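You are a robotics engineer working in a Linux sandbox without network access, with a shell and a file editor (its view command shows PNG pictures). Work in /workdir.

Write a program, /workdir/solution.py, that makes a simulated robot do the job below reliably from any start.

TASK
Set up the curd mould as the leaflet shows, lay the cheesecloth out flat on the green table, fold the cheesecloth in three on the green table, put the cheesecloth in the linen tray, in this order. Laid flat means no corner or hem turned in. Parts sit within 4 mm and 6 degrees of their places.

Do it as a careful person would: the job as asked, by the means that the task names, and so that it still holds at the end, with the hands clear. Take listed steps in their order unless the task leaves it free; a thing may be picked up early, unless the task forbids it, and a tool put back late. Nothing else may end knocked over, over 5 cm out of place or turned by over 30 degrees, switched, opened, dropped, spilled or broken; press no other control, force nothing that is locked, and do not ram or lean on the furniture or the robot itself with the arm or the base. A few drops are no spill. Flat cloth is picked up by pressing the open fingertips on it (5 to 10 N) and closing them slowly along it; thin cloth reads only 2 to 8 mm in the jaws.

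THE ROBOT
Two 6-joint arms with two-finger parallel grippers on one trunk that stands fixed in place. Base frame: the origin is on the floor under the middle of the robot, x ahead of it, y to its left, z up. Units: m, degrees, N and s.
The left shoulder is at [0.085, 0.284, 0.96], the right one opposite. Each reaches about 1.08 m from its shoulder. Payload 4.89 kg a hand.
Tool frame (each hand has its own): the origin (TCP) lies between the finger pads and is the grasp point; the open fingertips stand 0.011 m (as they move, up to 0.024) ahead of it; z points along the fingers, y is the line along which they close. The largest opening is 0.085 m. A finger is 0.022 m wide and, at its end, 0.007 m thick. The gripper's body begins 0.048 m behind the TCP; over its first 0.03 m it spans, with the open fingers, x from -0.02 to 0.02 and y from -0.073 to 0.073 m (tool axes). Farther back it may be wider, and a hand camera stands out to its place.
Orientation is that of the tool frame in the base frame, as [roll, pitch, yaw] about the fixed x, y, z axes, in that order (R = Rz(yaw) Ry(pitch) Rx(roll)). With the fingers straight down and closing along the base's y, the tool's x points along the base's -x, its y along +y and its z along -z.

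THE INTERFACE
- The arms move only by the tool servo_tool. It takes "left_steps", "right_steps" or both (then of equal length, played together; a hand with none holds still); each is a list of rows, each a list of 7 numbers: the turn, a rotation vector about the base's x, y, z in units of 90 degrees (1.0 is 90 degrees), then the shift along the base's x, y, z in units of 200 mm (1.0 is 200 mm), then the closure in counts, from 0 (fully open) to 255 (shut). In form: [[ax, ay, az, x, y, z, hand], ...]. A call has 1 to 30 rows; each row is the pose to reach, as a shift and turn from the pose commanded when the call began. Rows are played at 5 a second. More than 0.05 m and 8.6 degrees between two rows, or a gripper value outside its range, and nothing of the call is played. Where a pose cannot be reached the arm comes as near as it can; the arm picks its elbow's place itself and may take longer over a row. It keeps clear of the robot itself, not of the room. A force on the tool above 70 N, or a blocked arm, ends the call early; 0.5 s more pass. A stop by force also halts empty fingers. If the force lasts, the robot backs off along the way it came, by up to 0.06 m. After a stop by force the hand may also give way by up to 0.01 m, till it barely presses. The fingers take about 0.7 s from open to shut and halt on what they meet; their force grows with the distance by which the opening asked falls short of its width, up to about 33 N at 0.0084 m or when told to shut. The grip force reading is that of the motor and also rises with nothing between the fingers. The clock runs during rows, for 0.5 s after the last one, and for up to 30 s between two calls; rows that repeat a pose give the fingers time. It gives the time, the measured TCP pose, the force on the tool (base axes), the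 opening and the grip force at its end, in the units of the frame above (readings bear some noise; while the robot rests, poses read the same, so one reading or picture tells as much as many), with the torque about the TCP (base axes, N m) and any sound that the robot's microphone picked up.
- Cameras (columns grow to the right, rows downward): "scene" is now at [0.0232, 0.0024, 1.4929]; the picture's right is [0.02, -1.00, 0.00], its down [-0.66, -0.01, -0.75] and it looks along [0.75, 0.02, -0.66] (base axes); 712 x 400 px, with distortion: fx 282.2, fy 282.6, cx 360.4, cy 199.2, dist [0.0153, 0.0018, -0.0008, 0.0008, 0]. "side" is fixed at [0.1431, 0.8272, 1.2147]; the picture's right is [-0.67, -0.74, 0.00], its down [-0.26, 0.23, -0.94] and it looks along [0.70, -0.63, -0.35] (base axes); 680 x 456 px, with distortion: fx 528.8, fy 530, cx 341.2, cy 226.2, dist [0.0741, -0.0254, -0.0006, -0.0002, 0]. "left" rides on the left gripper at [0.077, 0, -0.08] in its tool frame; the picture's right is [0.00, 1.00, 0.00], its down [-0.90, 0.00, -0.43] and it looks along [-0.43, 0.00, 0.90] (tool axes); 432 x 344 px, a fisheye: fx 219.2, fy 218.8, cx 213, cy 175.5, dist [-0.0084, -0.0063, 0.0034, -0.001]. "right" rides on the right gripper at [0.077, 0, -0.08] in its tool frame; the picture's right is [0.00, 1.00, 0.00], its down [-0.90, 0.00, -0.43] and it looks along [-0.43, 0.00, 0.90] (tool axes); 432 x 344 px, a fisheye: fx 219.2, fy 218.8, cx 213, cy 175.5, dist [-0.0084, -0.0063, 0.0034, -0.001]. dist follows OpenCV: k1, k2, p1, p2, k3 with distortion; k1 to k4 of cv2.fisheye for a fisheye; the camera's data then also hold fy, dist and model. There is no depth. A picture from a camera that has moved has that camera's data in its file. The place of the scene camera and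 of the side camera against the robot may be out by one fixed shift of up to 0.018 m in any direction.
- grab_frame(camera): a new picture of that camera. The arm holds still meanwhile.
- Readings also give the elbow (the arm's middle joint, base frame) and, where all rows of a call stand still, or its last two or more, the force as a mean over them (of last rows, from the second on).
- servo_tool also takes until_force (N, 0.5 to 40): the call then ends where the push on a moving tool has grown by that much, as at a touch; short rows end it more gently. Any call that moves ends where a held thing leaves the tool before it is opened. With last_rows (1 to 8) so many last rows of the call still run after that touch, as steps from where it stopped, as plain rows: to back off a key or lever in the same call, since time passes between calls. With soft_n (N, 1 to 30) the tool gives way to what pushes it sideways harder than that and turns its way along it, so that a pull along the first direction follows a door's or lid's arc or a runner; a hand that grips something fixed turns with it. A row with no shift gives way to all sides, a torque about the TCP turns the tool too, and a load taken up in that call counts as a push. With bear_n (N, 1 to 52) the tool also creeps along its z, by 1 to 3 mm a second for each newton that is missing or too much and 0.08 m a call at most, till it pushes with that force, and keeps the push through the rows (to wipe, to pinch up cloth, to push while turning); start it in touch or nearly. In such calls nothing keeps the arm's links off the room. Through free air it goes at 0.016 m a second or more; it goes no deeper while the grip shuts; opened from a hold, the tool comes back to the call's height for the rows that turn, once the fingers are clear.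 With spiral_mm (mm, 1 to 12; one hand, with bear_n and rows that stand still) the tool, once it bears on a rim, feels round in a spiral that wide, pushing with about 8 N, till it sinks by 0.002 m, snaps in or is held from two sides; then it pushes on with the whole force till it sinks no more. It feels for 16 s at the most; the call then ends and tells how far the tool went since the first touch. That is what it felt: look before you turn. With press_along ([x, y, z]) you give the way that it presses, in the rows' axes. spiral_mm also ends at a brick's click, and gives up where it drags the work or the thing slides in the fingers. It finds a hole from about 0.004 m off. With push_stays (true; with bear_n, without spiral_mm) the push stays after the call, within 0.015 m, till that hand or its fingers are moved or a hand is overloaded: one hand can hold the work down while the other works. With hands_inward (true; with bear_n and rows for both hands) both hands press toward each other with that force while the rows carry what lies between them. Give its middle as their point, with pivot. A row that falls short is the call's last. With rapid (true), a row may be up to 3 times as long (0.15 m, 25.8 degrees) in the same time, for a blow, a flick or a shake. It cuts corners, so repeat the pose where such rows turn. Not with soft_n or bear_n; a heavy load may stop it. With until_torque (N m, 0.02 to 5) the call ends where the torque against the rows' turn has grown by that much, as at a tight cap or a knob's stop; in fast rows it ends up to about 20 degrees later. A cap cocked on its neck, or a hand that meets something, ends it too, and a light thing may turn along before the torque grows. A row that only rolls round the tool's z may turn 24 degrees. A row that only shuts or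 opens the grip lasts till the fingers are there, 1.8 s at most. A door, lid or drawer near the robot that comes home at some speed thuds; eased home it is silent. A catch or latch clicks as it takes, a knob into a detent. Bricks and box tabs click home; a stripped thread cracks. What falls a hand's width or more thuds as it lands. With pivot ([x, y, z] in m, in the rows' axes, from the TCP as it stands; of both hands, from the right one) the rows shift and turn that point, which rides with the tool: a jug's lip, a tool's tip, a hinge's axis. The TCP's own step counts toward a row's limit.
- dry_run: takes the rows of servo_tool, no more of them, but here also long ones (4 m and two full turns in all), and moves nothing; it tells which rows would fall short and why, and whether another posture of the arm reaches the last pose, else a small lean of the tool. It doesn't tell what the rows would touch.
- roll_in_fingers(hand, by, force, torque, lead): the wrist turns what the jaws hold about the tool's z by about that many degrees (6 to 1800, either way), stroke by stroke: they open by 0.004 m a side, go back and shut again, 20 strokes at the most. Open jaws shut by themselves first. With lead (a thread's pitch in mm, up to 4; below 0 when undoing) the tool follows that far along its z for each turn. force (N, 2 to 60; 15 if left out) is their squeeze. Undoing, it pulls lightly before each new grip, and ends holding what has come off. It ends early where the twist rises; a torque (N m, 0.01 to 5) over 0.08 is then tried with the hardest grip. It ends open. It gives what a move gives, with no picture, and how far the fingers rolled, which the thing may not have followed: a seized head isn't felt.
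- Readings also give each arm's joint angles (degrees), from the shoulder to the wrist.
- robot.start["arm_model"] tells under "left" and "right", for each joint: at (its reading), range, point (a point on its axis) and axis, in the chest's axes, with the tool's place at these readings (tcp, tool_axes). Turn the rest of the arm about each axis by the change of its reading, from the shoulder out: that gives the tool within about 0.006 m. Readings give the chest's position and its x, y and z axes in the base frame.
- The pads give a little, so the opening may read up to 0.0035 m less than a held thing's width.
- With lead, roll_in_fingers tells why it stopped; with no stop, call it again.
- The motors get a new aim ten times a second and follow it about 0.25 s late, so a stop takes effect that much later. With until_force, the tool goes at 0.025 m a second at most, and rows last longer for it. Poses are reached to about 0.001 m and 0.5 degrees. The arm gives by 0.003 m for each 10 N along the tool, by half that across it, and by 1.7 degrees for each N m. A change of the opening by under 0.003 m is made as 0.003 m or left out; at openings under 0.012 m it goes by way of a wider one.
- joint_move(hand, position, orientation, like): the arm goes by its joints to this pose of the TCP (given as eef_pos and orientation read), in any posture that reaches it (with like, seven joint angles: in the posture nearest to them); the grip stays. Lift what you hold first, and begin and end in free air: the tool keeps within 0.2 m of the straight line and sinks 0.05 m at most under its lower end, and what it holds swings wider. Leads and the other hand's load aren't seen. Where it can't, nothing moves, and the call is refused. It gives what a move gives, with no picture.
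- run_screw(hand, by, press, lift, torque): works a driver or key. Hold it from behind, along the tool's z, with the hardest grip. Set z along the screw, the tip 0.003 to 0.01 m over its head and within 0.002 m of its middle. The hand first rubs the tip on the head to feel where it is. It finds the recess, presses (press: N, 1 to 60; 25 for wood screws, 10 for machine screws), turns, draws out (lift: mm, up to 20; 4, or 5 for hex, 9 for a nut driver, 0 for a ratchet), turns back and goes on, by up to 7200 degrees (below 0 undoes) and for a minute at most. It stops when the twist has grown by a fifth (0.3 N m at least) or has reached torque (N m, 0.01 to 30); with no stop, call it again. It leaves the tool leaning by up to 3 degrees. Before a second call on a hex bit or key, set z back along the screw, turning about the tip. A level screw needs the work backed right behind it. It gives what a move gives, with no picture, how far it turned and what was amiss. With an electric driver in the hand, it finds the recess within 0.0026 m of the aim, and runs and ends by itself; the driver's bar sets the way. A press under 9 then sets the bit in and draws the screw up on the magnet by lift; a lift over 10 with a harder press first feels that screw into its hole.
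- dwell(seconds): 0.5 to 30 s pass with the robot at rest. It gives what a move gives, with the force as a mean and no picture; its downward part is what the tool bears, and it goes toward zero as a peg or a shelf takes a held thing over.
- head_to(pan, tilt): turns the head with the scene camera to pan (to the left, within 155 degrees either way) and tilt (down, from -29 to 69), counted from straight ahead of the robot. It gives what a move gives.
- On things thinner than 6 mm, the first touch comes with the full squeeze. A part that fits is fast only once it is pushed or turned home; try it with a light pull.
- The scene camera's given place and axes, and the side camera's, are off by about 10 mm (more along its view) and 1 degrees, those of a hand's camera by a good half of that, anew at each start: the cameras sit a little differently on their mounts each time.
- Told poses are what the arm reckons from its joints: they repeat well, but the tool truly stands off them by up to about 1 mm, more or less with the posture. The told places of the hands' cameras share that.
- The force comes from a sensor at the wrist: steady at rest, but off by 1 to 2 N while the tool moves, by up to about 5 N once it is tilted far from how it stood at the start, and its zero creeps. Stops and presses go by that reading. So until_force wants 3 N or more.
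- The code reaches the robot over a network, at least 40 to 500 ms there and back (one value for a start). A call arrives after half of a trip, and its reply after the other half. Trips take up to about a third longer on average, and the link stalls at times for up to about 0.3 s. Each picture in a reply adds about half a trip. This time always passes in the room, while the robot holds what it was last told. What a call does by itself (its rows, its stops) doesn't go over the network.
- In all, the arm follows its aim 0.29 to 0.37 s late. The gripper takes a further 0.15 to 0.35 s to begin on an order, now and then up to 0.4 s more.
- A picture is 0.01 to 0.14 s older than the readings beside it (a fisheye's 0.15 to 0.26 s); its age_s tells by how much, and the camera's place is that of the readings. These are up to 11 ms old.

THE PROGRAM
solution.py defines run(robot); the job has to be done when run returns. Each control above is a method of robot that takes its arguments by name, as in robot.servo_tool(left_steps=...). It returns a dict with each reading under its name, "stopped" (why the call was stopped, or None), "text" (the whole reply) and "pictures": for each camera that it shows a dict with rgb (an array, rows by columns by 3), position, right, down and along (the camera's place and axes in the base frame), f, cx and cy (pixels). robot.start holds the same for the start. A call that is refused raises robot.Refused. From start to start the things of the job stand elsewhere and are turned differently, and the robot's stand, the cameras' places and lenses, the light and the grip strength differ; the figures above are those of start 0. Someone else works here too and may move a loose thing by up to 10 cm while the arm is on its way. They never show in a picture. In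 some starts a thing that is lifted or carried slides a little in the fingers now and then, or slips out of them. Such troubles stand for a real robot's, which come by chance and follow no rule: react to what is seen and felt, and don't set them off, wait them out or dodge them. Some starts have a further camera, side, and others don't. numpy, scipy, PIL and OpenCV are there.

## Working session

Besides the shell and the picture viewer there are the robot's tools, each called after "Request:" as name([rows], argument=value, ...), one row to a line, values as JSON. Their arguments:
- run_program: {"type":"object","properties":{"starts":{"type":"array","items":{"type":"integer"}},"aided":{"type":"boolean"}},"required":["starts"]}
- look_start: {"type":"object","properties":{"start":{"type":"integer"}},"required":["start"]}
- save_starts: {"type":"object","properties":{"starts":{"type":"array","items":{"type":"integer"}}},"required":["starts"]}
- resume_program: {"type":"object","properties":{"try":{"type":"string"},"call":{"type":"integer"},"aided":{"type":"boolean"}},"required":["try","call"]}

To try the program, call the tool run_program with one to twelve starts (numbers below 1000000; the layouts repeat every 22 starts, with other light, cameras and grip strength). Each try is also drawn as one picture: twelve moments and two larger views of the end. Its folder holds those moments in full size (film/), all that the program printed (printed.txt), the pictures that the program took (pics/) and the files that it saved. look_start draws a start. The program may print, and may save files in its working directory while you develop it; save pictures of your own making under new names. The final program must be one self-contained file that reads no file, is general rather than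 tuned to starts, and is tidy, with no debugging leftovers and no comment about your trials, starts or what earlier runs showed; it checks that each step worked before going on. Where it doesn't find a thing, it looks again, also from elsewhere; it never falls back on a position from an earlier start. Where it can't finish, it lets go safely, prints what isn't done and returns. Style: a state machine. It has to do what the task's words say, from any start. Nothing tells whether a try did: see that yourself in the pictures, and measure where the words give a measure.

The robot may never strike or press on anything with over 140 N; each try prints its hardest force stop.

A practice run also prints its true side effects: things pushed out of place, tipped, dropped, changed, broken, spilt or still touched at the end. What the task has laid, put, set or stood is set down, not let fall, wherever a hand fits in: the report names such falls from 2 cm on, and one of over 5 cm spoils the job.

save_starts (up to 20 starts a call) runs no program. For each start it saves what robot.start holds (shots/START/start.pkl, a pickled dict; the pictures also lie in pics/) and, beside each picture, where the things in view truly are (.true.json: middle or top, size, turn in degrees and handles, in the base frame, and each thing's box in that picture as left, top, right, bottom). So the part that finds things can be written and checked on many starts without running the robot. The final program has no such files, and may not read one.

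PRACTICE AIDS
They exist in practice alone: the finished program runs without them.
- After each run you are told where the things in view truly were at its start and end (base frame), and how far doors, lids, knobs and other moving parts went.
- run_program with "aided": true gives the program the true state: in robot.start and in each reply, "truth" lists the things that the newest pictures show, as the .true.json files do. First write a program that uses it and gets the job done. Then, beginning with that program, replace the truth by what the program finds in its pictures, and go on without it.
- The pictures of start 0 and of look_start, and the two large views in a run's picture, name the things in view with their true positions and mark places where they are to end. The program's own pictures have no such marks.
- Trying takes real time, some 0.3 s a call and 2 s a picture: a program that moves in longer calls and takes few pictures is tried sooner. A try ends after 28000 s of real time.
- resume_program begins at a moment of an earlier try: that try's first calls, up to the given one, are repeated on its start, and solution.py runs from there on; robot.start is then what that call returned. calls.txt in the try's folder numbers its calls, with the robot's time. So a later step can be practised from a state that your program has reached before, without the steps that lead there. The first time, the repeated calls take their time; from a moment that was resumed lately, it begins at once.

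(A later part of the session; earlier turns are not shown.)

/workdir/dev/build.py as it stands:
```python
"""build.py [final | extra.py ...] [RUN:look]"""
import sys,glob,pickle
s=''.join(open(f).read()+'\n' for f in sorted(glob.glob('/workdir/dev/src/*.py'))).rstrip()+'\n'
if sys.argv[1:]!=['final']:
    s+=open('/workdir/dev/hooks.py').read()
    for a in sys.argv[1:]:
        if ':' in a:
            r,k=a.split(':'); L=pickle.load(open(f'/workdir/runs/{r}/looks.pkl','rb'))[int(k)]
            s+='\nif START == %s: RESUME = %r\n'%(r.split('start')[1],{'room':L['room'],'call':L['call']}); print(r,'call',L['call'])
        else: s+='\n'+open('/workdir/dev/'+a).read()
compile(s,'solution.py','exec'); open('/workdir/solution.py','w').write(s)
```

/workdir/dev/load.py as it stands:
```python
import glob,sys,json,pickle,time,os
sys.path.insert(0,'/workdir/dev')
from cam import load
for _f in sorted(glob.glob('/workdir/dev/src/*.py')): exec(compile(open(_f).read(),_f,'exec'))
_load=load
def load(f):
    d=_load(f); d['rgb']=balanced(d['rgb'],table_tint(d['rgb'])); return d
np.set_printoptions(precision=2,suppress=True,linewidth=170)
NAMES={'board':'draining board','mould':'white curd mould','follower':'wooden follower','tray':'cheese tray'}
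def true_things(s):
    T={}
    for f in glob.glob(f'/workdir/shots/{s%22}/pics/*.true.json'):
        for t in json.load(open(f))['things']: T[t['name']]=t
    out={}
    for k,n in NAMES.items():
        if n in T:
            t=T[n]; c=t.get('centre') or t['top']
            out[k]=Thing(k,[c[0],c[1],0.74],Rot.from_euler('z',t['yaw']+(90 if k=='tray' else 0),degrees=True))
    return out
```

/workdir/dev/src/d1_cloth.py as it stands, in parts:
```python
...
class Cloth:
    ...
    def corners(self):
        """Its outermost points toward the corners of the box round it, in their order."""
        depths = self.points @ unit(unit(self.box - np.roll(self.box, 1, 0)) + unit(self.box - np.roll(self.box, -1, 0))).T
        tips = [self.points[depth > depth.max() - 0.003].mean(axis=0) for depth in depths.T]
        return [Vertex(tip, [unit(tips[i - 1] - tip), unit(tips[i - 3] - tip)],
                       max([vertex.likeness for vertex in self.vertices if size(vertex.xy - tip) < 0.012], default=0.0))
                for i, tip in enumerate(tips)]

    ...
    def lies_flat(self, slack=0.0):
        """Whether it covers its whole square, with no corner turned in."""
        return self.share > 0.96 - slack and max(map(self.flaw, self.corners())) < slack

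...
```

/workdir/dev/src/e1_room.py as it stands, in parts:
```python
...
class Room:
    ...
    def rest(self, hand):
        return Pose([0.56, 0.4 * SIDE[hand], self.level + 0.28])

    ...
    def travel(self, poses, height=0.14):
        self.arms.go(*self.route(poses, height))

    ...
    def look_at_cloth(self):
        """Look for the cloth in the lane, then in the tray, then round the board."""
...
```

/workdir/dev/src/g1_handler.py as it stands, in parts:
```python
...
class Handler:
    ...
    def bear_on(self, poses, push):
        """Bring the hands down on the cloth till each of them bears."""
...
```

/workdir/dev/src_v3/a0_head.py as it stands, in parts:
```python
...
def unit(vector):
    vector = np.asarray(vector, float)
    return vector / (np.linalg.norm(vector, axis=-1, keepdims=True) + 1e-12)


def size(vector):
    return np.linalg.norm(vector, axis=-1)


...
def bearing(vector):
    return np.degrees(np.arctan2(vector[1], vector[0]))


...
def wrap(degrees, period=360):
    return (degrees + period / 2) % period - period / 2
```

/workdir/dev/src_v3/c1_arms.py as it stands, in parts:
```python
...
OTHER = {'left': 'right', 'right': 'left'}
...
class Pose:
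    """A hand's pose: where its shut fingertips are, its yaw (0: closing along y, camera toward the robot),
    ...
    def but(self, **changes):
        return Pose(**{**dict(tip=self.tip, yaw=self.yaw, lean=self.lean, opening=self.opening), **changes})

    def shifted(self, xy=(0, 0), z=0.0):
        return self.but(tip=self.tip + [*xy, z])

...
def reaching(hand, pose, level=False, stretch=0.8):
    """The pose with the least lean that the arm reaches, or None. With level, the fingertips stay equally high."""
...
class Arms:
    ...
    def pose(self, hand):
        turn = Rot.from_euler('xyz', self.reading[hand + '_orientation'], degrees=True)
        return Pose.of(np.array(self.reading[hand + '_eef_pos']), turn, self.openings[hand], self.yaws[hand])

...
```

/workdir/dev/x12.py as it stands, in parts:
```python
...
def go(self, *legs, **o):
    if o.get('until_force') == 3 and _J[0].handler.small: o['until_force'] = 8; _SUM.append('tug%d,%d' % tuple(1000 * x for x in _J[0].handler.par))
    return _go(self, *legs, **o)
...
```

View /workdir/v/a.png

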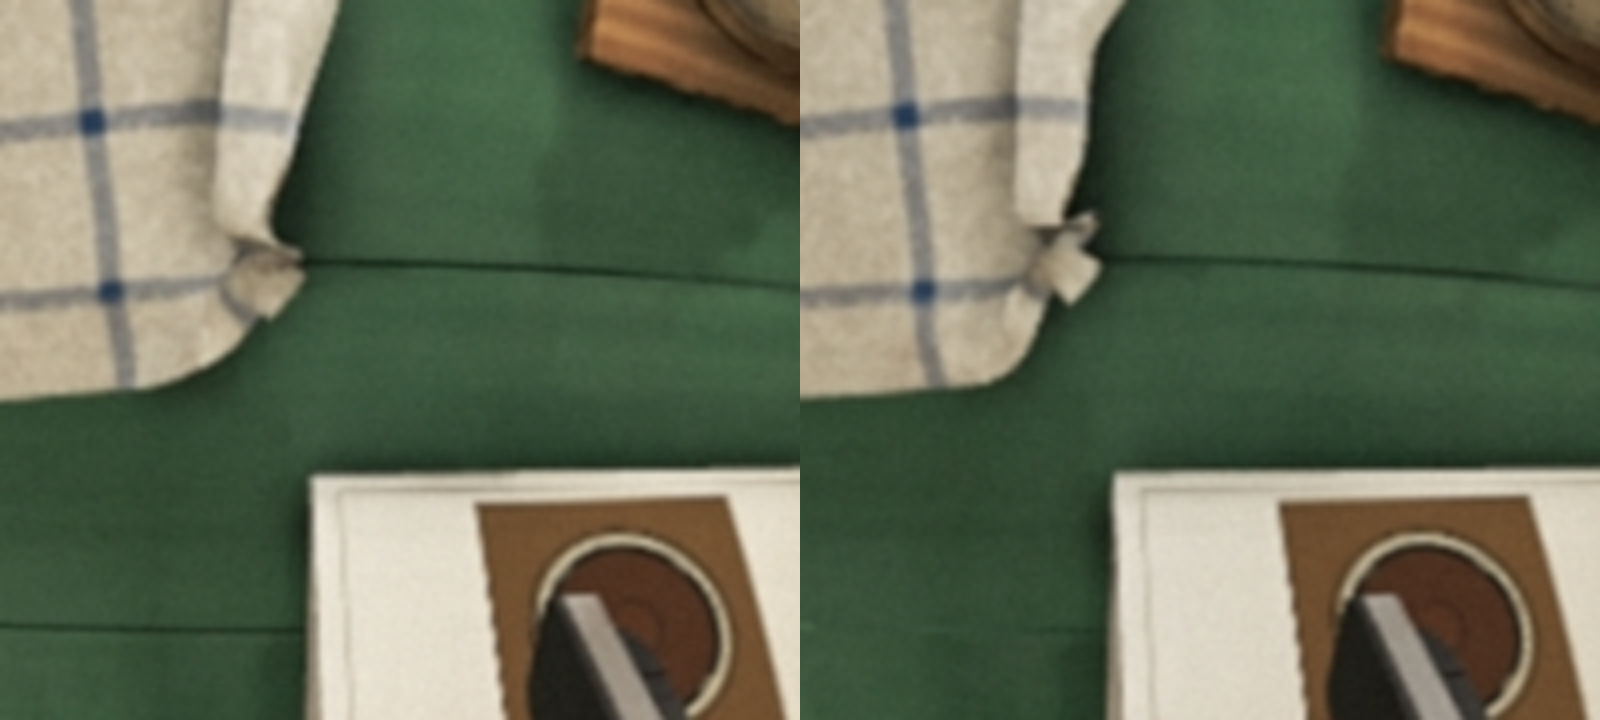

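```bash
cd /workdir; cat > dev/x10.py <<'EOF'
def unpinch(self, cloth, corner, inset, turn, force=8):
    out = unit(corner.xy - cloth.middle)
    hand = 'left' if out[1] > 0 else 'right'
    yaw = wrap(bearing(out) + 90 + turn, 180)
    p = reaching(hand, Pose([*(corner.xy - inset * out), self.room.level], yaw, opening=0.014), level=True)
    push = dict(bear_n=force, press_along=[0, 0, -1])
    self.room.travel({OTHER[hand]: self.room.rest(OTHER[hand])})
    self.bear_on({hand: p}, push)
    self.arms.go({hand: self.arms.pose(hand).but(opening=0.08), 'rows': 10}, {'rows': 2}, **push)
    self.arms.go({hand: self.arms.pose(hand).shifted(z=0.06)})
VARIANTS = [(0.028, 90), (0.015, 0), (0.02, 45), (0.02, -45), (0.015, 90), (0.04, 90)]
def main(job):
    job.mould_set = job.seated = True
    cloth = job.room.look_at_cloth()
    place = max(cloth.corners(), key=cloth.flaw).xy
    for v in VARIANTS:
        corner = min(cloth.corners(), key=lambda c: size(c.xy - place))
        unpinch(job.handler, cloth, corner, *v)
        cloth = job.room.look_at_cloth()
        if cloth.share < 0.8 or cloth.lies_flat(): break
EOF
python dev/build.py x10.py 041_start314:7 041_start319:5
```

```text
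041_start314 call 198
041_start319 call 169
```

Request:
resume_program(try="041_start319", call=169, aided=true)

```text
start 319: the program ran to its end; ended at 572 s after 101 calls; force stops 0; side effects: none; picture: runs/049_start319/film.png
truly, at the start (base frame, m): draining board middle [0.745, 0.308, 0.753], turned -97.0 degrees; white curd mould middle [0.862, 0.515, 0.769], turned -90.0 degrees; wooden follower middle [0.689, 0.489, 0.762], turned 34.0 degrees; cheesecloth middle [0.908, 0.031, 0.766], its own corners [[0.875, 0.059, 0.741], [0.913, -0.052, 0.741], [0.851, 0.03, 0.749], [0.899, 0.14, 0.741]], 18% lying open; green table top [0.875, 0.05, 0.74], turned -90.0 degrees; cheese tray top [0.825, -0.3, 0.746], turned -90.0 degrees; linen tray middle [0.825, -0.3, 0.755], turned -90.0 degrees
truly, at the end (base frame, m): draining board middle [0.745, 0.308, 0.753], turned -97.0 degrees; white curd mould middle [0.746, 0.308, 0.787], turned -89.0 degrees; wooden follower middle [0.746, 0.308, 0.818], turned 28.0 degrees; cheesecloth middle [0.751, 0.041, 0.743], its own corners [[0.598, 0.177, 0.741], [0.804, 0.189, 0.754], [0.941, -0.068, 0.741], [0.633, -0.126, 0.741]], 86% lying open; green table top [0.875, 0.05, 0.74], turned -90.0 degrees; cheese tray top [0.825, -0.3, 0.746], turned -90.0 degrees; linen tray middle [0.825, -0.3, 0.755], turned -90.0 degrees; leaflet middle [1.045, 0.363, 0.873], turned -89.0 degrees
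92n1f20 92n0f19 88 85 83 84 84 | done 0 real 404
```

```bash
cd /workdir; python dev/looks.py 049_start319: 440 4; grep -h "n12 bear_n" runs/049_start319/log.txt | cut -c1-150
```

```text
#183 t=398 r=51 n12 bear_n L [0.8746, 0.1134, 0.7542] F[-0.5, 0.2, 6.7] w0.0812 g2 
#199 t=430 r=98 n12 bear_n L [0.8629, 0.1631, 0.7547] F[-0.5, 0.2, 5.4] w0.0808 g2 
#214 t=460 r=152 n12 bear_n L [0.8353, 0.1459, 0.7538] F[-1.2, -0.3, 5.9] w0.0805 g2 
#229 t=491 r=212 n12 bear_n L [0.8477, 0.1204, 0.7548] F[-0.9, 0.2, 6.0] w0.0812 g3 
#244 t=523 r=296 n12 bear_n L [0.8437, 0.1126, 0.7541] F[-0.4, -0.9, 7.8] w0.0815 g3 
#260 t=556 r=377 n12 bear_n L [0.8309, 0.1094, 0.754] F[-1.2, -0.3, 6.7] w0.0808 g3 
```

View /workdir/v/a.png

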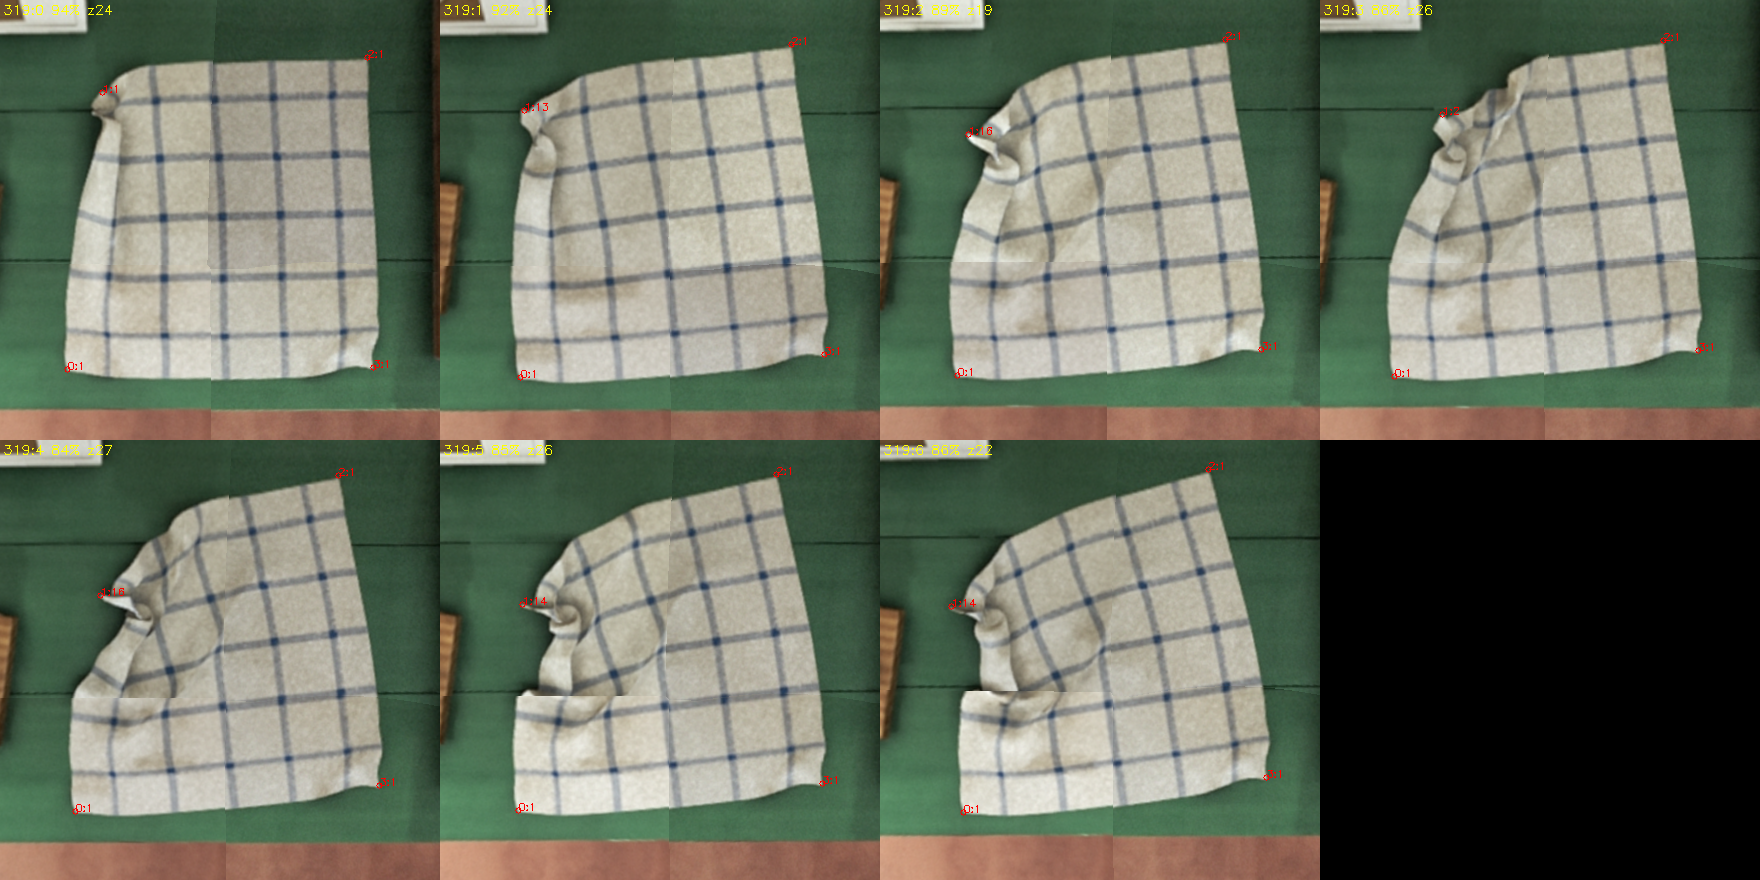

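```bash
cd /workdir; ls; ls dev dev/src; wc -l dev/src/*; cat dev/build.py
```

```text
dev
pics
runs
shots
solution.py
start0
v
dev:
build.py
cam.py
e10.py
e11.py
e12.py
e13.py
e14.py
e15.py
e16.py
e2.py
e3.py
e4.py
e5.py
e6.py
e7.py
e8.py
e9.py
ears.pkl
ears2.pkl
ed.py
ends.py
hooks.py
last.py
lib0.py
load.py
looks.py
scan.py
sheet.py
snaps.py
src
src_v1
src_v2
src_v3
strip.py
t_arm.py
t_cal.py
t_col.py
t_dims.py
t_ear.py
t_ear2.py
t_ear3.py
t_ear4.py
t_ear5.py
t_ear6.py
t_flat.py
t_held.py
t_leaf.py
t_spot.py
t_tray.py
t_trials.py
x1.py
x10.py
x11.py
x12.py
x2.py
x3.py
x4.py
x5.py
x6.py
x7.py
x8.py
x9.py

dev/src:
a0_head.py
b1_camera.py
b2_things.py
c1_arms.py
d1_cloth.py
e1_room.py
f1_parts.py
g1_handler.py
h1_job.py
   37 dev/src/a0_head.py
   89 dev/src/b1_camera.py
  166 dev/src/b2_things.py
  228 dev/src/c1_arms.py
  176 dev/src/d1_cloth.py
  249 dev/src/e1_room.py
  137 dev/src/f1_parts.py
  302 dev/src/g1_handler.py
  159 dev/src/h1_job.py
 1543 total
"""build.py [final | extra.py ...] [RUN:look]"""
import sys,glob,pickle
s=''.join(open(f).read()+'\n' for f in sorted(glob.glob('/workdir/dev/src/*.py'))).rstrip()+'\n'
if sys.argv[1:]!=['final']:
    s+=open('/workdir/dev/hooks.py').read()
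    for a in sys.argv[1:]:
        if ':' in a:
            r,k=a.split(':'); L=pickle.load(open(f'/workdir/runs/{r}/looks.pkl','rb'))[int(k)]
            s+='\nif START == %s: RESUME = %r\n'%(r.split('start')[1],{'room':L['room'],'call':L['call']}); print(r,'call',L['call'])
        else: s+='\n'+open('/workdir/dev/'+a).read()
compile(s,'solution.py','exec'); open('/workdir/solution.py','w').write(s)
```

```bash
cd /workdir; cat dev/src/g1_handler.py
```

```text
# ---------------------------------------------------------------- handling the cloth

class Pinch:
    """A hand's pose on the cloth, the way from its outer to its inner finger, and the vertex that it takes."""

    def __init__(self, pose, inward, vertex=None):
        self.pose, self.inward, self.vertex = pose, inward, vertex


class Handler:
    """Pinches the cloth up from the table and lays it down again."""

    OPENING, INSET = 0.062, 0.03
    CARRY = 0.157                        # how far the pinched ridge travels in the fold
    LAYS = {        # the fingertips' way, as distance behind the table's edge and height, when both hands lay the cloth
        'away': [(-0.04, 0.38), (-0.04, 0.14), (0.02, 0.036), (0.16, 0.03), (0.3, 0.02), (0.32, 0.008)],
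        'near': [(0.4, 0.35), (0.31, 0.27), (0.22, 0.19), (0.13, 0.1), (0.07, 0.03), (0.045, 0.008)],
        'over': [(0.43, 0.34), (0.41, 0.25), (0.35, 0.19), (0.22, 0.11), (0.06, 0.04), (-0.005, 0.02), (-0.012, 0.004)],
    }

    def __init__(self, room):
        self.room, self.arms = room, room.arms
        self.random = np.random.default_rng(0)
        self.last_lay = None

    def pinches(self, hand, vertex):
        """The ways in which a hand can take a vertex: closing toward it, or askew where things are in the way."""
        for skew in (0, -40, 40):
            inward = heading(bearing(vertex.inward) + skew)
            middle = vertex.xy + self.INSET * unit(inward + 0.5 * vertex.inward)
            for yaw in sorted((wrap(bearing(inward) + turn) for turn in (-90, 90)), key=abs):
                pose = Pose([*middle, self.room.floor(middle)], yaw, opening=self.OPENING)
                ends = [reaching(hand, pose.shifted(shift * inward), level=True) for shift in (0, self.OPENING / 2)]
                if None not in ends and (middle - self.OPENING / 2 * inward)[0] > self.room.edge:
                    pose = pose.but(lean=max((end.lean for end in ends), key=size))
                    if self.room.allows(hand, pose):
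                        yield Pinch(pose, inward, vertex)

    def bear_on(self, poses, push):
        """Bring the hands down on the cloth till each of them bears."""
        self.room.travel({hand: pose.shifted(z=0.07) for hand, pose in poses.items()})
        self.arms.go({**{hand: pose.shifted(z=0.008) for hand, pose in poses.items()}, 'step': 0.02})
        for _ in range(4):
            self.arms.stay(poses, 5, **push)
            if all(self.arms.force(hand)[2] > 0.55 * push['bear_n'] for hand in poses):
                break

    def pinch(self, pinches, keep_inner=True):
        """Press the open fingertips on the cloth and close them slowly. Returns the hands that hold cloth."""
        poses = {hand: pinch.pose for hand, pinch in pinches.items()}
        self.bear_on(poses, PRESS)
        shifts = {hand: pinch.inward * pinch.pose.opening / 2 * keep_inner for hand, pinch in pinches.items()}
        self.arms.go({**{hand: self.arms.pose(hand).shifted(shifts[hand]).but(opening=SHUT) for hand in poses}, 'rows': 8},
                     {'rows': 4}, **PRESS)
        with contextlib.suppress(Slipped):
            self.arms.go({**{hand: self.arms.pose(hand).shifted(z=0.025) for hand in poses}, 'step': 0.008})
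        return [hand for hand in poses if self.arms.holds(hand)]

    def let_go(self, hands, outward=None):
        """Open the fingers, moving them outward meanwhile so that the inner one stays, and rise."""
        opened = {}
        for hand in hands:
            now = self.arms.pose(hand)
            wide = now.shifted(0.025 * outward[hand] if outward else (0, 0)).but(opening=0.055)
            opened[hand] = self.room.toward(hand, now.but(opening=0.018), wide)
        self.arms.go({**opened, 'rows': 4}, {'rows': 2}, {**{hand: pose.shifted(z=0.09) for hand, pose in opened.items()}, 'step': 0.03})

    # -- one hand

    def plan_trail(self, cloth):
        """The vertex to hang the cloth by: a corner if one shows, else a point that juts out far."""
        def merit(vertex):
            return vertex.likeness + size(vertex.xy - cloth.middle) - 3 * vertex.height + self.random.uniform(0, 0.1)

        spare = [Vertex(cloth.middle + 0.03 * heading(way), [-heading(way)] * 2, 0.0) for way in (180, 135, 225, 90)]
        for vertex in sorted(cloth.vertices, key=merit, reverse=True) + spare:
            for hand in sorted(HANDS, key=lambda hand: size(vertex.xy - shoulder(hand)[:2])):
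                for pinch in self.pinches(hand, vertex):
                    return {hand: pinch}
        raise Missing('a way to reach the cheesecloth')

    def trail(self, hand):
        """Let the cloth hang out from one hand, and lay it down the lane from far to near."""
        room, now = self.room, self.arms.pose(hand)
        middle, side = np.mean(room.lane()), SIDE[hand]
        yaw = float(np.clip(now.yaw, -90, 90))
        high = room.level + 0.46
        near = Pose([room.edge + 0.05, middle - 0.05 * side, room.level + 0.01], yaw, opening=SHUT)
        far = next(pose for ahead in np.arange(0.44, 0.1, -0.02)
                   if (pose := reaching(hand, Pose([room.edge + ahead, middle + 0.06 * side, high], yaw, opening=SHUT))))
        near = reaching(hand, near)
        rise = [reaching(hand, now.but(lean=(0, 0)).at_height(z)) for z in np.linspace(now.tip[2], high, 4)[1:]]
        self.arms.go(*({hand: pose} for pose in rise if pose), {hand: far}, {'rows': 3})
        way = [reaching(hand, far.toward(near, share).but(lean=(0, 0))) for share in np.linspace(0, 1, 7)[1:]]
        self.arms.go(*({hand: pose, 'step': 0.03} for pose in way))
        self.let_go([hand], {hand: np.array([-0.5, 0])})

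    # -- two hands

    def laying(self, hand, x, half_span, height, yaw):
        tip = [self.room.edge + x, np.mean(self.room.lane()) + SIDE[hand] * half_span, self.room.level + height]
        return reaching(hand, Pose(tip, yaw, opening=SHUT))

    def plan_pair(self, vertices, overhang=False):
        """How both hands take these vertices and lay the cloth so that the corners needn't be twisted.
        Returns the pinches, the yaws for laying and the name of the lay; or None."""
        turn = wrap(90 - bearing(vertices['left'].xy - vertices['right'].xy))
        if abs(turn) > 115:
            return None
        turned = {hand: bearing(vertex.inward) + turn for hand, vertex in vertices.items()}
        lay = 'away' if sum(heading(way)[0] for way in turned.values()) < 0.3 else 'over' if overhang else 'near'
        options = {}
        for hand, vertex in vertices.items():
            natural = -SIDE[hand] * (135 if lay == 'away' else 45)
            twist = turn + wrap(natural - turned[hand])
            options[hand] = [(pinch, pinch.pose.yaw + twist) for pinch in self.pinches(hand, vertex) if all(
                self.room.allows(hand, self.laying(hand, x, 0.13, height, pinch.pose.yaw + twist))
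                for x, height in self.LAYS[lay])]
        for (left, left_yaw), (right, right_yaw) in itertools.product(options['left'], options['right']):
            pinches, yaws = {'left': left, 'right': right}, {'left': left_yaw, 'right': right_yaw}
            shut = kept_apart({hand: pinch.pose.shifted(self.OPENING / 2 * pinch.inward) for hand, pinch in pinches.items()}, True)
            if shut is None or None in self.lifting(shut, yaws):
                continue
            poses = {hand: pinch.pose.but(lean=shut[hand].lean) for hand, pinch in pinches.items()}
            if all(self.room.allows(*entry) for entry in poses.items()) and gap_along(self.room.route(poses)) > 0.012:
                return {hand: Pinch(poses[hand], pinch.inward, pinch.vertex) for hand, pinch in pinches.items()}, yaws, lay
        return None

    def lifting(self, poses, yaws):
        """The way from where both hands hold the cloth to where it hangs between them over the lane."""
        left, right = poses['left'].tip, poses['right'].tip
        start = np.r_[(left + right) / 2, bearing(left - right), size(left - right) / 2]
        end = np.r_[self.room.edge + 0.17, np.mean(self.room.lane()), self.room.level + 0.38, 90, min(start[4], 0.12)]
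        end[3] = start[3] + wrap(end[3] - start[3])
        way = []
        for rise, share in ((0.3, 0), (0.5, 0.15), (0.7, 0.35), (0.9, 0.6), (1, 0.8), (1, 1)):
            x, y, z, angle, half = start + (end - start) * [share, share, rise, share, share]
            upright = {hand: Pose([*([x, y] + SIDE[hand] * half * heading(angle)), z],
                                  pose.yaw + (yaws[hand] - pose.yaw) * share, opening=SHUT) for hand, pose in poses.items()}
            way.append(kept_apart({hand: reaching(hand, pose) or pose for hand, pose in upright.items()}))
        return way

    def hem_merit(self, cloth, ends):
        """A side is the likelier to be a true hem the longer it is and the more its ends look like corners.
        On a sheet that is all but flat, a turned corner is taken if it hung free the last time, else left free."""
        left, right = ends.values()
        far = (left.inward + right.inward)[0] < -0.5
        merit = min(size(left.xy - right.xy), 0.3) + 0.02 * (left.likeness + right.likeness - far)
        for corner in (left, right):
            if cloth.share > 0.91 and cloth.flaw(corner) > 0:
                merit += -0.03 if (corner.inward[0] < 0) == (self.last_lay == 'away') else 0.08
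        return merit + self.random.uniform(0, 0.03)

    def plan_spread(self, cloth):
        """The pair of vertices most likely to be the two ends of a hem, and its plan; or None.
        A sheet is taken by a side, which is laid over the table's edge, where its corners hang out."""
        if cloth.is_sheet(0.5):
            for ends in sorted(cloth.hems(), key=lambda ends: -self.hem_merit(cloth, ends)):
                if size(ends['left'].xy - ends['right'].xy) > 0.2 and (plan := self.plan_pair(ends, cloth.is_sheet(0.66))):
                    return plan
        ranked = []
        for left, right in itertools.permutations(cloth.vertices, 2):
            span = size(left.xy - right.xy)
            if 0.14 < span < CLOTH + 0.012 and max(left.likeness, right.likeness) > 0.25:
                line = unit(right.xy - left.xy)
                facing = max(arm @ line for arm in left.arms) + max(-arm @ line for arm in right.arms)
                merit = (left.likeness + 0.1) * (right.likeness + 0.1) * (0.2 + span) * (2.2 + facing)
                outward = left_of(line) @ (left.inward + right.inward) < 0.3
                ranked.append((merit * (1.0 if outward else 0.7) * self.random.uniform(0.85, 1), left, right))
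        for _, left, right in sorted(ranked, key=lambda entry: -entry[0])[:12]:
            if plan := self.plan_pair({'left': left, 'right': right}):
                return plan
        return None

    def spread(self, yaws, lay):
        """Lift the cloth with both hands, draw it taut and lay it along the lane. Returns whether it was laid."""
        self.arms.go(*filter(None, self.lifting({hand: self.arms.pose(hand) for hand in HANDS}, yaws)), {'rows': 2})
        if not all(map(self.arms.holds, HANDS)):
            return False
        apart = {hand: self.laying(hand, 0.17, 0.165, 0.38, yaws[hand]) for hand in HANDS}
        self.arms.go({**apart, 'step': 0.004}, until_force=3)
        if not all(map(self.arms.holds, HANDS)):
            return False
        half = min((self.arms.pose('left').tip - self.arms.pose('right').tip)[1], np.ptp(self.room.lane()) - 0.06) / 2 - 0.002
        legs = [kept_apart({hand: self.laying(hand, x, half, height, yaws[hand]) for hand in HANDS})
                for x, height in self.LAYS[lay]]
        if half < 0.058 or None in legs:
            return False
        self.last_lay = lay
        self.arms.go(*legs[:2], *({**leg, 'step': 0.03} for leg in legs[2:-1]), {**legs[-1], 'step': 0.01})
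        self.let_go(HANDS, {hand: heading(SIDE[hand] * (45 if lay == 'away' else 135)) for hand in HANDS})
        return True

    def plan_slide(self, cloth):
        """The poses on its far corners from which and to which the sheet is drawn, to lie square in the lane; or None."""
        room = self.room
        middle, along, length, _ = cloth.frame()
        for inset in (0.03, 0.06):
            starts, aims = {}, {}
            for hand, corner in cloth.hem(far=True).items():
                spot, yaw = corner.xy + inset * corner.inward, wrap(bearing(corner.inward) + 90, 180)
                ahead, aside = (spot - middle) @ along - length / 2, (spot - middle) @ left_of(along)
                aim = [room.edge + CLOTH + 0.03 + ahead, np.mean(room.lane()) + aside]
                starts[hand], aims[hand] = (reaching(hand, Pose([*xy, room.level], turned, opening=0.04), level=True)
                                            for xy, turned in ((spot, yaw), (aim, yaw - bearing(along))))
            ends = [None not in poses.values() and kept_apart(poses, level=True) for poses in (starts, aims)]
            if all(ends) and all(room.allows(hand, ends[0][hand].toward(ends[1][hand], share))
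                                 for hand in HANDS for share in np.linspace(0, 1, 8)):
                return ends
        return None

    def slide(self, starts, aims):
        """Press lightly on the sheet and draw it over the table."""
        self.bear_on(starts, STROKE)
        self.arms.go({**{hand: aims[hand].at_height(self.arms.pose(hand).tip[2]) for hand in HANDS}, 'step': 0.012}, **STROKE)
        self.arms.go({hand: self.arms.pose(hand).shifted(z=0.06) for hand in HANDS})

    def give_up(self):
        """Lay down whatever cloth the hands still hold."""
        holding = {hand: self.arms.pose(hand) for hand in HANDS if self.arms.holds(hand)}
        if any(pose.tip[2] > self.room.level + 0.1 for pose in holding.values()):
            self.drop_to_one(max(holding, key=lambda hand: holding[hand].tip[2]))
        elif holding:
            self.arms.go({**{hand: self.room.toward(hand, pose, pose.at_height(self.room.level + 0.015))
                             for hand, pose in holding.items()}, 'step': 0.015})
            self.let_go(list(holding))

    def drop_to_one(self, keep):
        """Go on with one hand: the other lets go, and the cloth is trailed down."""
        other = OTHER[keep]
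        now = self.arms.pose(other).but(opening=0.035)
        away = unit((now.tip - self.arms.pose(keep).tip)[:2])
        self.arms.go({other: now, 'rows': 3}, {'rows': 2}, {other: now.shifted(0.07 * away, 0.05), 'step': 0.025})
        self.room.travel({other: self.room.rest(other)})
        self.trail(keep)

    # -- folding

    def fold(self, cloth):
        """Pinch up a ridge along the third line and carry it over toward the hem on the tray's side.
        The cloth under it doubles back, and lies in three layers. Returns whether both hands had the ridge."""
        hems = [cloth.hem(far) for far in (False, True)]
        along = unit(sum(corner.xy for corner in hems[1].values()) - sum(corner.xy for corner in hems[0].values()))
        ways = [unit(hem['right'].xy - hem['left'].xy) for hem in hems]
        spots = [hem['right'].xy - way * CLOTH * 2 / 3 + along * inset for hem, way, inset in zip(hems, ways, (0.02, -0.02))]
        plans = []
        for hands in (HANDS, HANDS[::-1]):
            arc = [{hand: reaching(hand, Pose([*(spot + way * self.CARRY / 2 * (1 - np.cos(a)) + along * slack * (a > 0)),
                                               self.room.level + (0.065 * np.sin(a) + 0.004 + 0.012 * a / np.pi) * (a > 0)],
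                                              bearing(way) + 90, opening=SHUT), level=a == 0)
                    for hand, spot, way, slack in zip(hands, spots, ways, (0.002, -0.002))} for a in np.linspace(0, np.pi, 13)]
            if all(None not in poses.values() for poses in arc) and None not in (arc := [kept_apart(poses) for poses in arc]):
                plans.append(arc)
        if not plans:
            raise Missing('a way to fold the cheesecloth')
        arc = min(plans, key=lambda arc: max(size(pose.lean) for poses in arc for pose in poses.values()))
        held = self.pinch({hand: Pinch(pose.but(opening=0.067), ways[0]) for hand, pose in arc[0].items()}, keep_inner=False)
        if len(held) == 2:
            self.arms.go(*arc[2:])
        self.let_go(HANDS)
        return len(held) == 2

    def take_strip(self, cloth):
        """Pinch the folded strip's left edge near both ends. Returns whether both hands hold it."""
        middle, along, length, width = cloth.frame()
        inward = -left_of(along)
        edge = middle + inward * (0.03 - width / 2)
        poses = {hand: reaching(hand, Pose([*(edge - SIDE[hand] * (length / 2 - 0.022) * along), self.room.level],
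                                           bearing(along), opening=0.084), level=True) for hand in HANDS}
        if None in poses.values() or not (poses := kept_apart(poses)):
            raise Missing('a way to take the folded cheesecloth')
        return len(self.pinch({hand: Pinch(pose, inward) for hand, pose in poses.items()})) == 2

    def over_tray(self, span, aside, height):
        """Both hands over the tray, so far to the left of its middle, with the fingers leaning right; or None."""
        tray = self.room.things['tray']
        along = heading(wrap(tray.yaw, 180))
        middle = tray.xy + aside * left_of(along) - 0.01 * along
        poses = {hand: reaching(hand, Pose([*(middle - SIDE[hand] * span / 2 * along), self.room.floor(middle) + height],
                                           bearing(along), -30 * left_of(along), SHUT)) for hand in HANDS}
        if all(self.room.allows(hand, pose) and size(pose.lean) < 57 for hand, pose in poses.items()):
            return kept_apart(poses)
        return None

    def lay_in_tray(self):
        """Carry the strip over the rim and lay it down from right to left, so that its lower edge trails."""
        span = size(self.arms.pose('left').tip - self.arms.pose('right').tip) - 0.001
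        for first, low in itertools.product(np.arange(-0.06, 0.04, 0.005), (0.018, 0.024, 0.03)):
            last = np.clip(0.052, first + 0.06, first + 0.088)
            way = [self.over_tray(span, first + share * (last - first), height)
                   for share, height in ((0, 0.135), (0, 0.09), (0.5, 0.062), (1, low))]
            if None not in way:
                break
        else:
            raise Missing('a way to reach the tray')
        self.arms.go({**{hand: self.arms.pose(hand).at_height(self.room.level + 0.15) for hand in HANDS}, 'step': 0.025},
                     {**way[0], 'step': 0.03}, {'rows': 2}, *({**poses, 'step': 0.012} for poses in way[1:]))
        opened = {hand: pose.but(tip=pose.tip - pose.turn.apply([0, 0.014, 0]), opening=0.028) for hand, pose in way[-1].items()}
        drawn = {hand: pose.but(tip=pose.tip - 0.04 * pose.along) for hand, pose in opened.items()}
        self.arms.go({**opened, 'rows': 4}, {'rows': 2}, {**drawn, 'step': 0.01},
                     {hand: pose.shifted(z=0.08) for hand, pose in drawn.items()})
```

```bash
cd /workdir; cat dev/src/h1_job.py
```

```text
# ---------------------------------------------------------------- the job

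class Job:
    """The state machine. Each state is a method that returns the next state's name."""

    VISITS = {'survey': 3, 'check_mould': 24, 'check_cloth': 110, 'recover': 20}
    CLOTH_STEPS = ['the cheesecloth laid flat', 'the cheesecloth folded in three', 'the cheesecloth in the tray']

    def __init__(self, robot):
        self.arms = Arms(robot)
        self.room = Room(self.arms)
        self.fitter, self.handler = Fitter(self.room), Handler(self.room)
        self.seated = False              # whether the mould was felt to go down into its seat
        self.mould_set = False
        self.done = 0                    # how many of the cloth's steps hold
        self.part = self.cloth = self.plan = None
        self.shares = []                 # how open the cloth lay before each try to spread it
        self.near_misses = 0             # how often it lay open but for a corner
        self.slides = 0                  # how often it was slid since it was last laid

    def survey(self):
        starts = {hand: self.arms.pose(hand) for hand in HANDS}
        self.arms.go({hand: pose.shifted([0, np.clip(pose.tip[1], -0.42, 0.42) - pose.tip[1]]) for hand, pose in starts.items()})
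        self.room.feel_level()
        self.room.calibrate('tray')
        self.room.travel({'right': self.room.rest('right')})
        self.room.measure_table(self.room.calibrate('board'))
        self.room.find('follower')
        return 'check_mould'

    def check_mould(self):
        self.mould_set = False
        picture, mould = self.fitter.look_at_seat()
        if not (self.seated and mould and size(mould.xy - self.room.things['board'].xy) < 0.0035):
            self.part = self.room.find_propped('mould') if mould else self.room.find('mould')
            return 'fit_part'
        if not self.fitter.covered(picture, mould):
            self.part = self.room.find('follower')
            return 'fit_part'
        self.mould_set = True
        return 'finish' if self.done == 3 else 'check_cloth'

    def fit_part(self):
        self.seated &= self.part.kind != 'mould'
        if self.fitter.take(self.part) and self.fitter.set_into(self.part.kind):
            self.seated = True
        return 'check_mould'

    def check_cloth(self):
        self.done = 0
        self.cloth = self.room.look_at_cloth()
        return 'choose_move'

    def choose_move(self):
        cloth = self.cloth
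        if self.room.on_free_table(cloth):
            if cloth.lies_flat(slack=np.clip(0.0015 * (self.near_misses - 10), 0, 0.025)):
                self.done = 1
                return 'fold'
            self.near_misses += cloth.share > 0.92
        elif self.slides < 2 and cloth.is_sheet(0.9 if self.slides else 0.55) and (plan := self.handler.plan_slide(cloth)):
            self.plan = plan
            return 'slide'
        self.slides = 0
        self.shares.append(cloth.share)
        stuck = len(self.shares) > 3 and max(self.shares[-3:]) < min(self.shares[-4] + 0.05, 0.8)
        self.plan = None if stuck else self.handler.plan_spread(cloth)
        return 'spread' if self.plan else 'trail'

    def trail(self):
        self.shares.clear()
        pinches = self.handler.plan_trail(self.cloth)
        hand, = pinches
        self.room.travel({OTHER[hand]: self.room.rest(OTHER[hand])})
        if self.handler.pinch(pinches):
            self.handler.trail(hand)
        else:
            self.handler.let_go([hand])
        return 'check_cloth'

    def spread(self):
        pinches, yaws, lay = self.plan
        if len(self.handler.pinch(pinches)) < 2:
            self.handler.let_go(HANDS)
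        elif not self.handler.spread(yaws, lay):
            self.handler.give_up()
        return 'check_cloth'

    def slide(self):
        self.slides += 1
        self.handler.slide(*self.plan)
        return 'check_cloth'

    def fold(self):
        self.shares.clear()
        self.slides = 0
        return 'check_fold' if self.handler.fold(self.cloth) else 'check_cloth'

    def check_fold(self):
        self.done = 0
        self.cloth = self.room.look_at_cloth()
        if not self.cloth.lies_folded(fill=0.86):
            return 'choose_move'
        self.done = 2
        return 'stow'

    def stow(self):
        self.room.travel({'left': self.room.rest('left')})
        self.room.find('tray')
        if not self.handler.take_strip(self.cloth):
            self.handler.let_go(HANDS)
            return 'check_fold'
        self.handler.lay_in_tray()
        return 'check_tray'

    def check_tray(self):
        self.cloth = cloth = self.room.look_in_tray()
        if not (cloth.found and cloth.lies_folded(fill=0.78) and np.percentile(self.room.inside_tray(cloth.points), 1) > -0.003):
            self.done = 0
            return 'choose_move' if cloth.found else 'check_cloth'
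        self.done = 3
        self.room.travel({'right': self.room.rest('right')})
        return 'check_mould'

    def recover(self):
        """After a stop, a slip or a vain search: set down what the hands hold and look again."""
        self.set_down()
        if self.room.edge is None:
            return 'survey'
        return 'check_cloth' if self.mould_set else 'check_mould'

    def set_down(self):
        if self.mould_set:
            self.handler.give_up()
        elif self.part:
            self.fitter.put_down(self.part.kind)
        self.room.travel({hand: self.room.rest(hand) for hand in HANDS})

    def finish(self):
        for step in ['the curd mould set up'] * (not self.mould_set) + self.CLOTH_STEPS[self.done:]:
            print('Not done:', step)
        self.set_down()

    def run(self, state='survey'):
        visits = collections.Counter()
        while state:
            visits[state] += 1
            if visits[state] > self.VISITS.get(state, 99):
                state = 'finish'
            try:
                state = getattr(self, state)()
            except (Blocked, Missing, self.arms.robot.Refused) as trouble:
                print(f'Trouble in {state}: {trouble}')
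                state = None if state == 'finish' else 'recover'


def run(robot):
    Job(robot).run()
```

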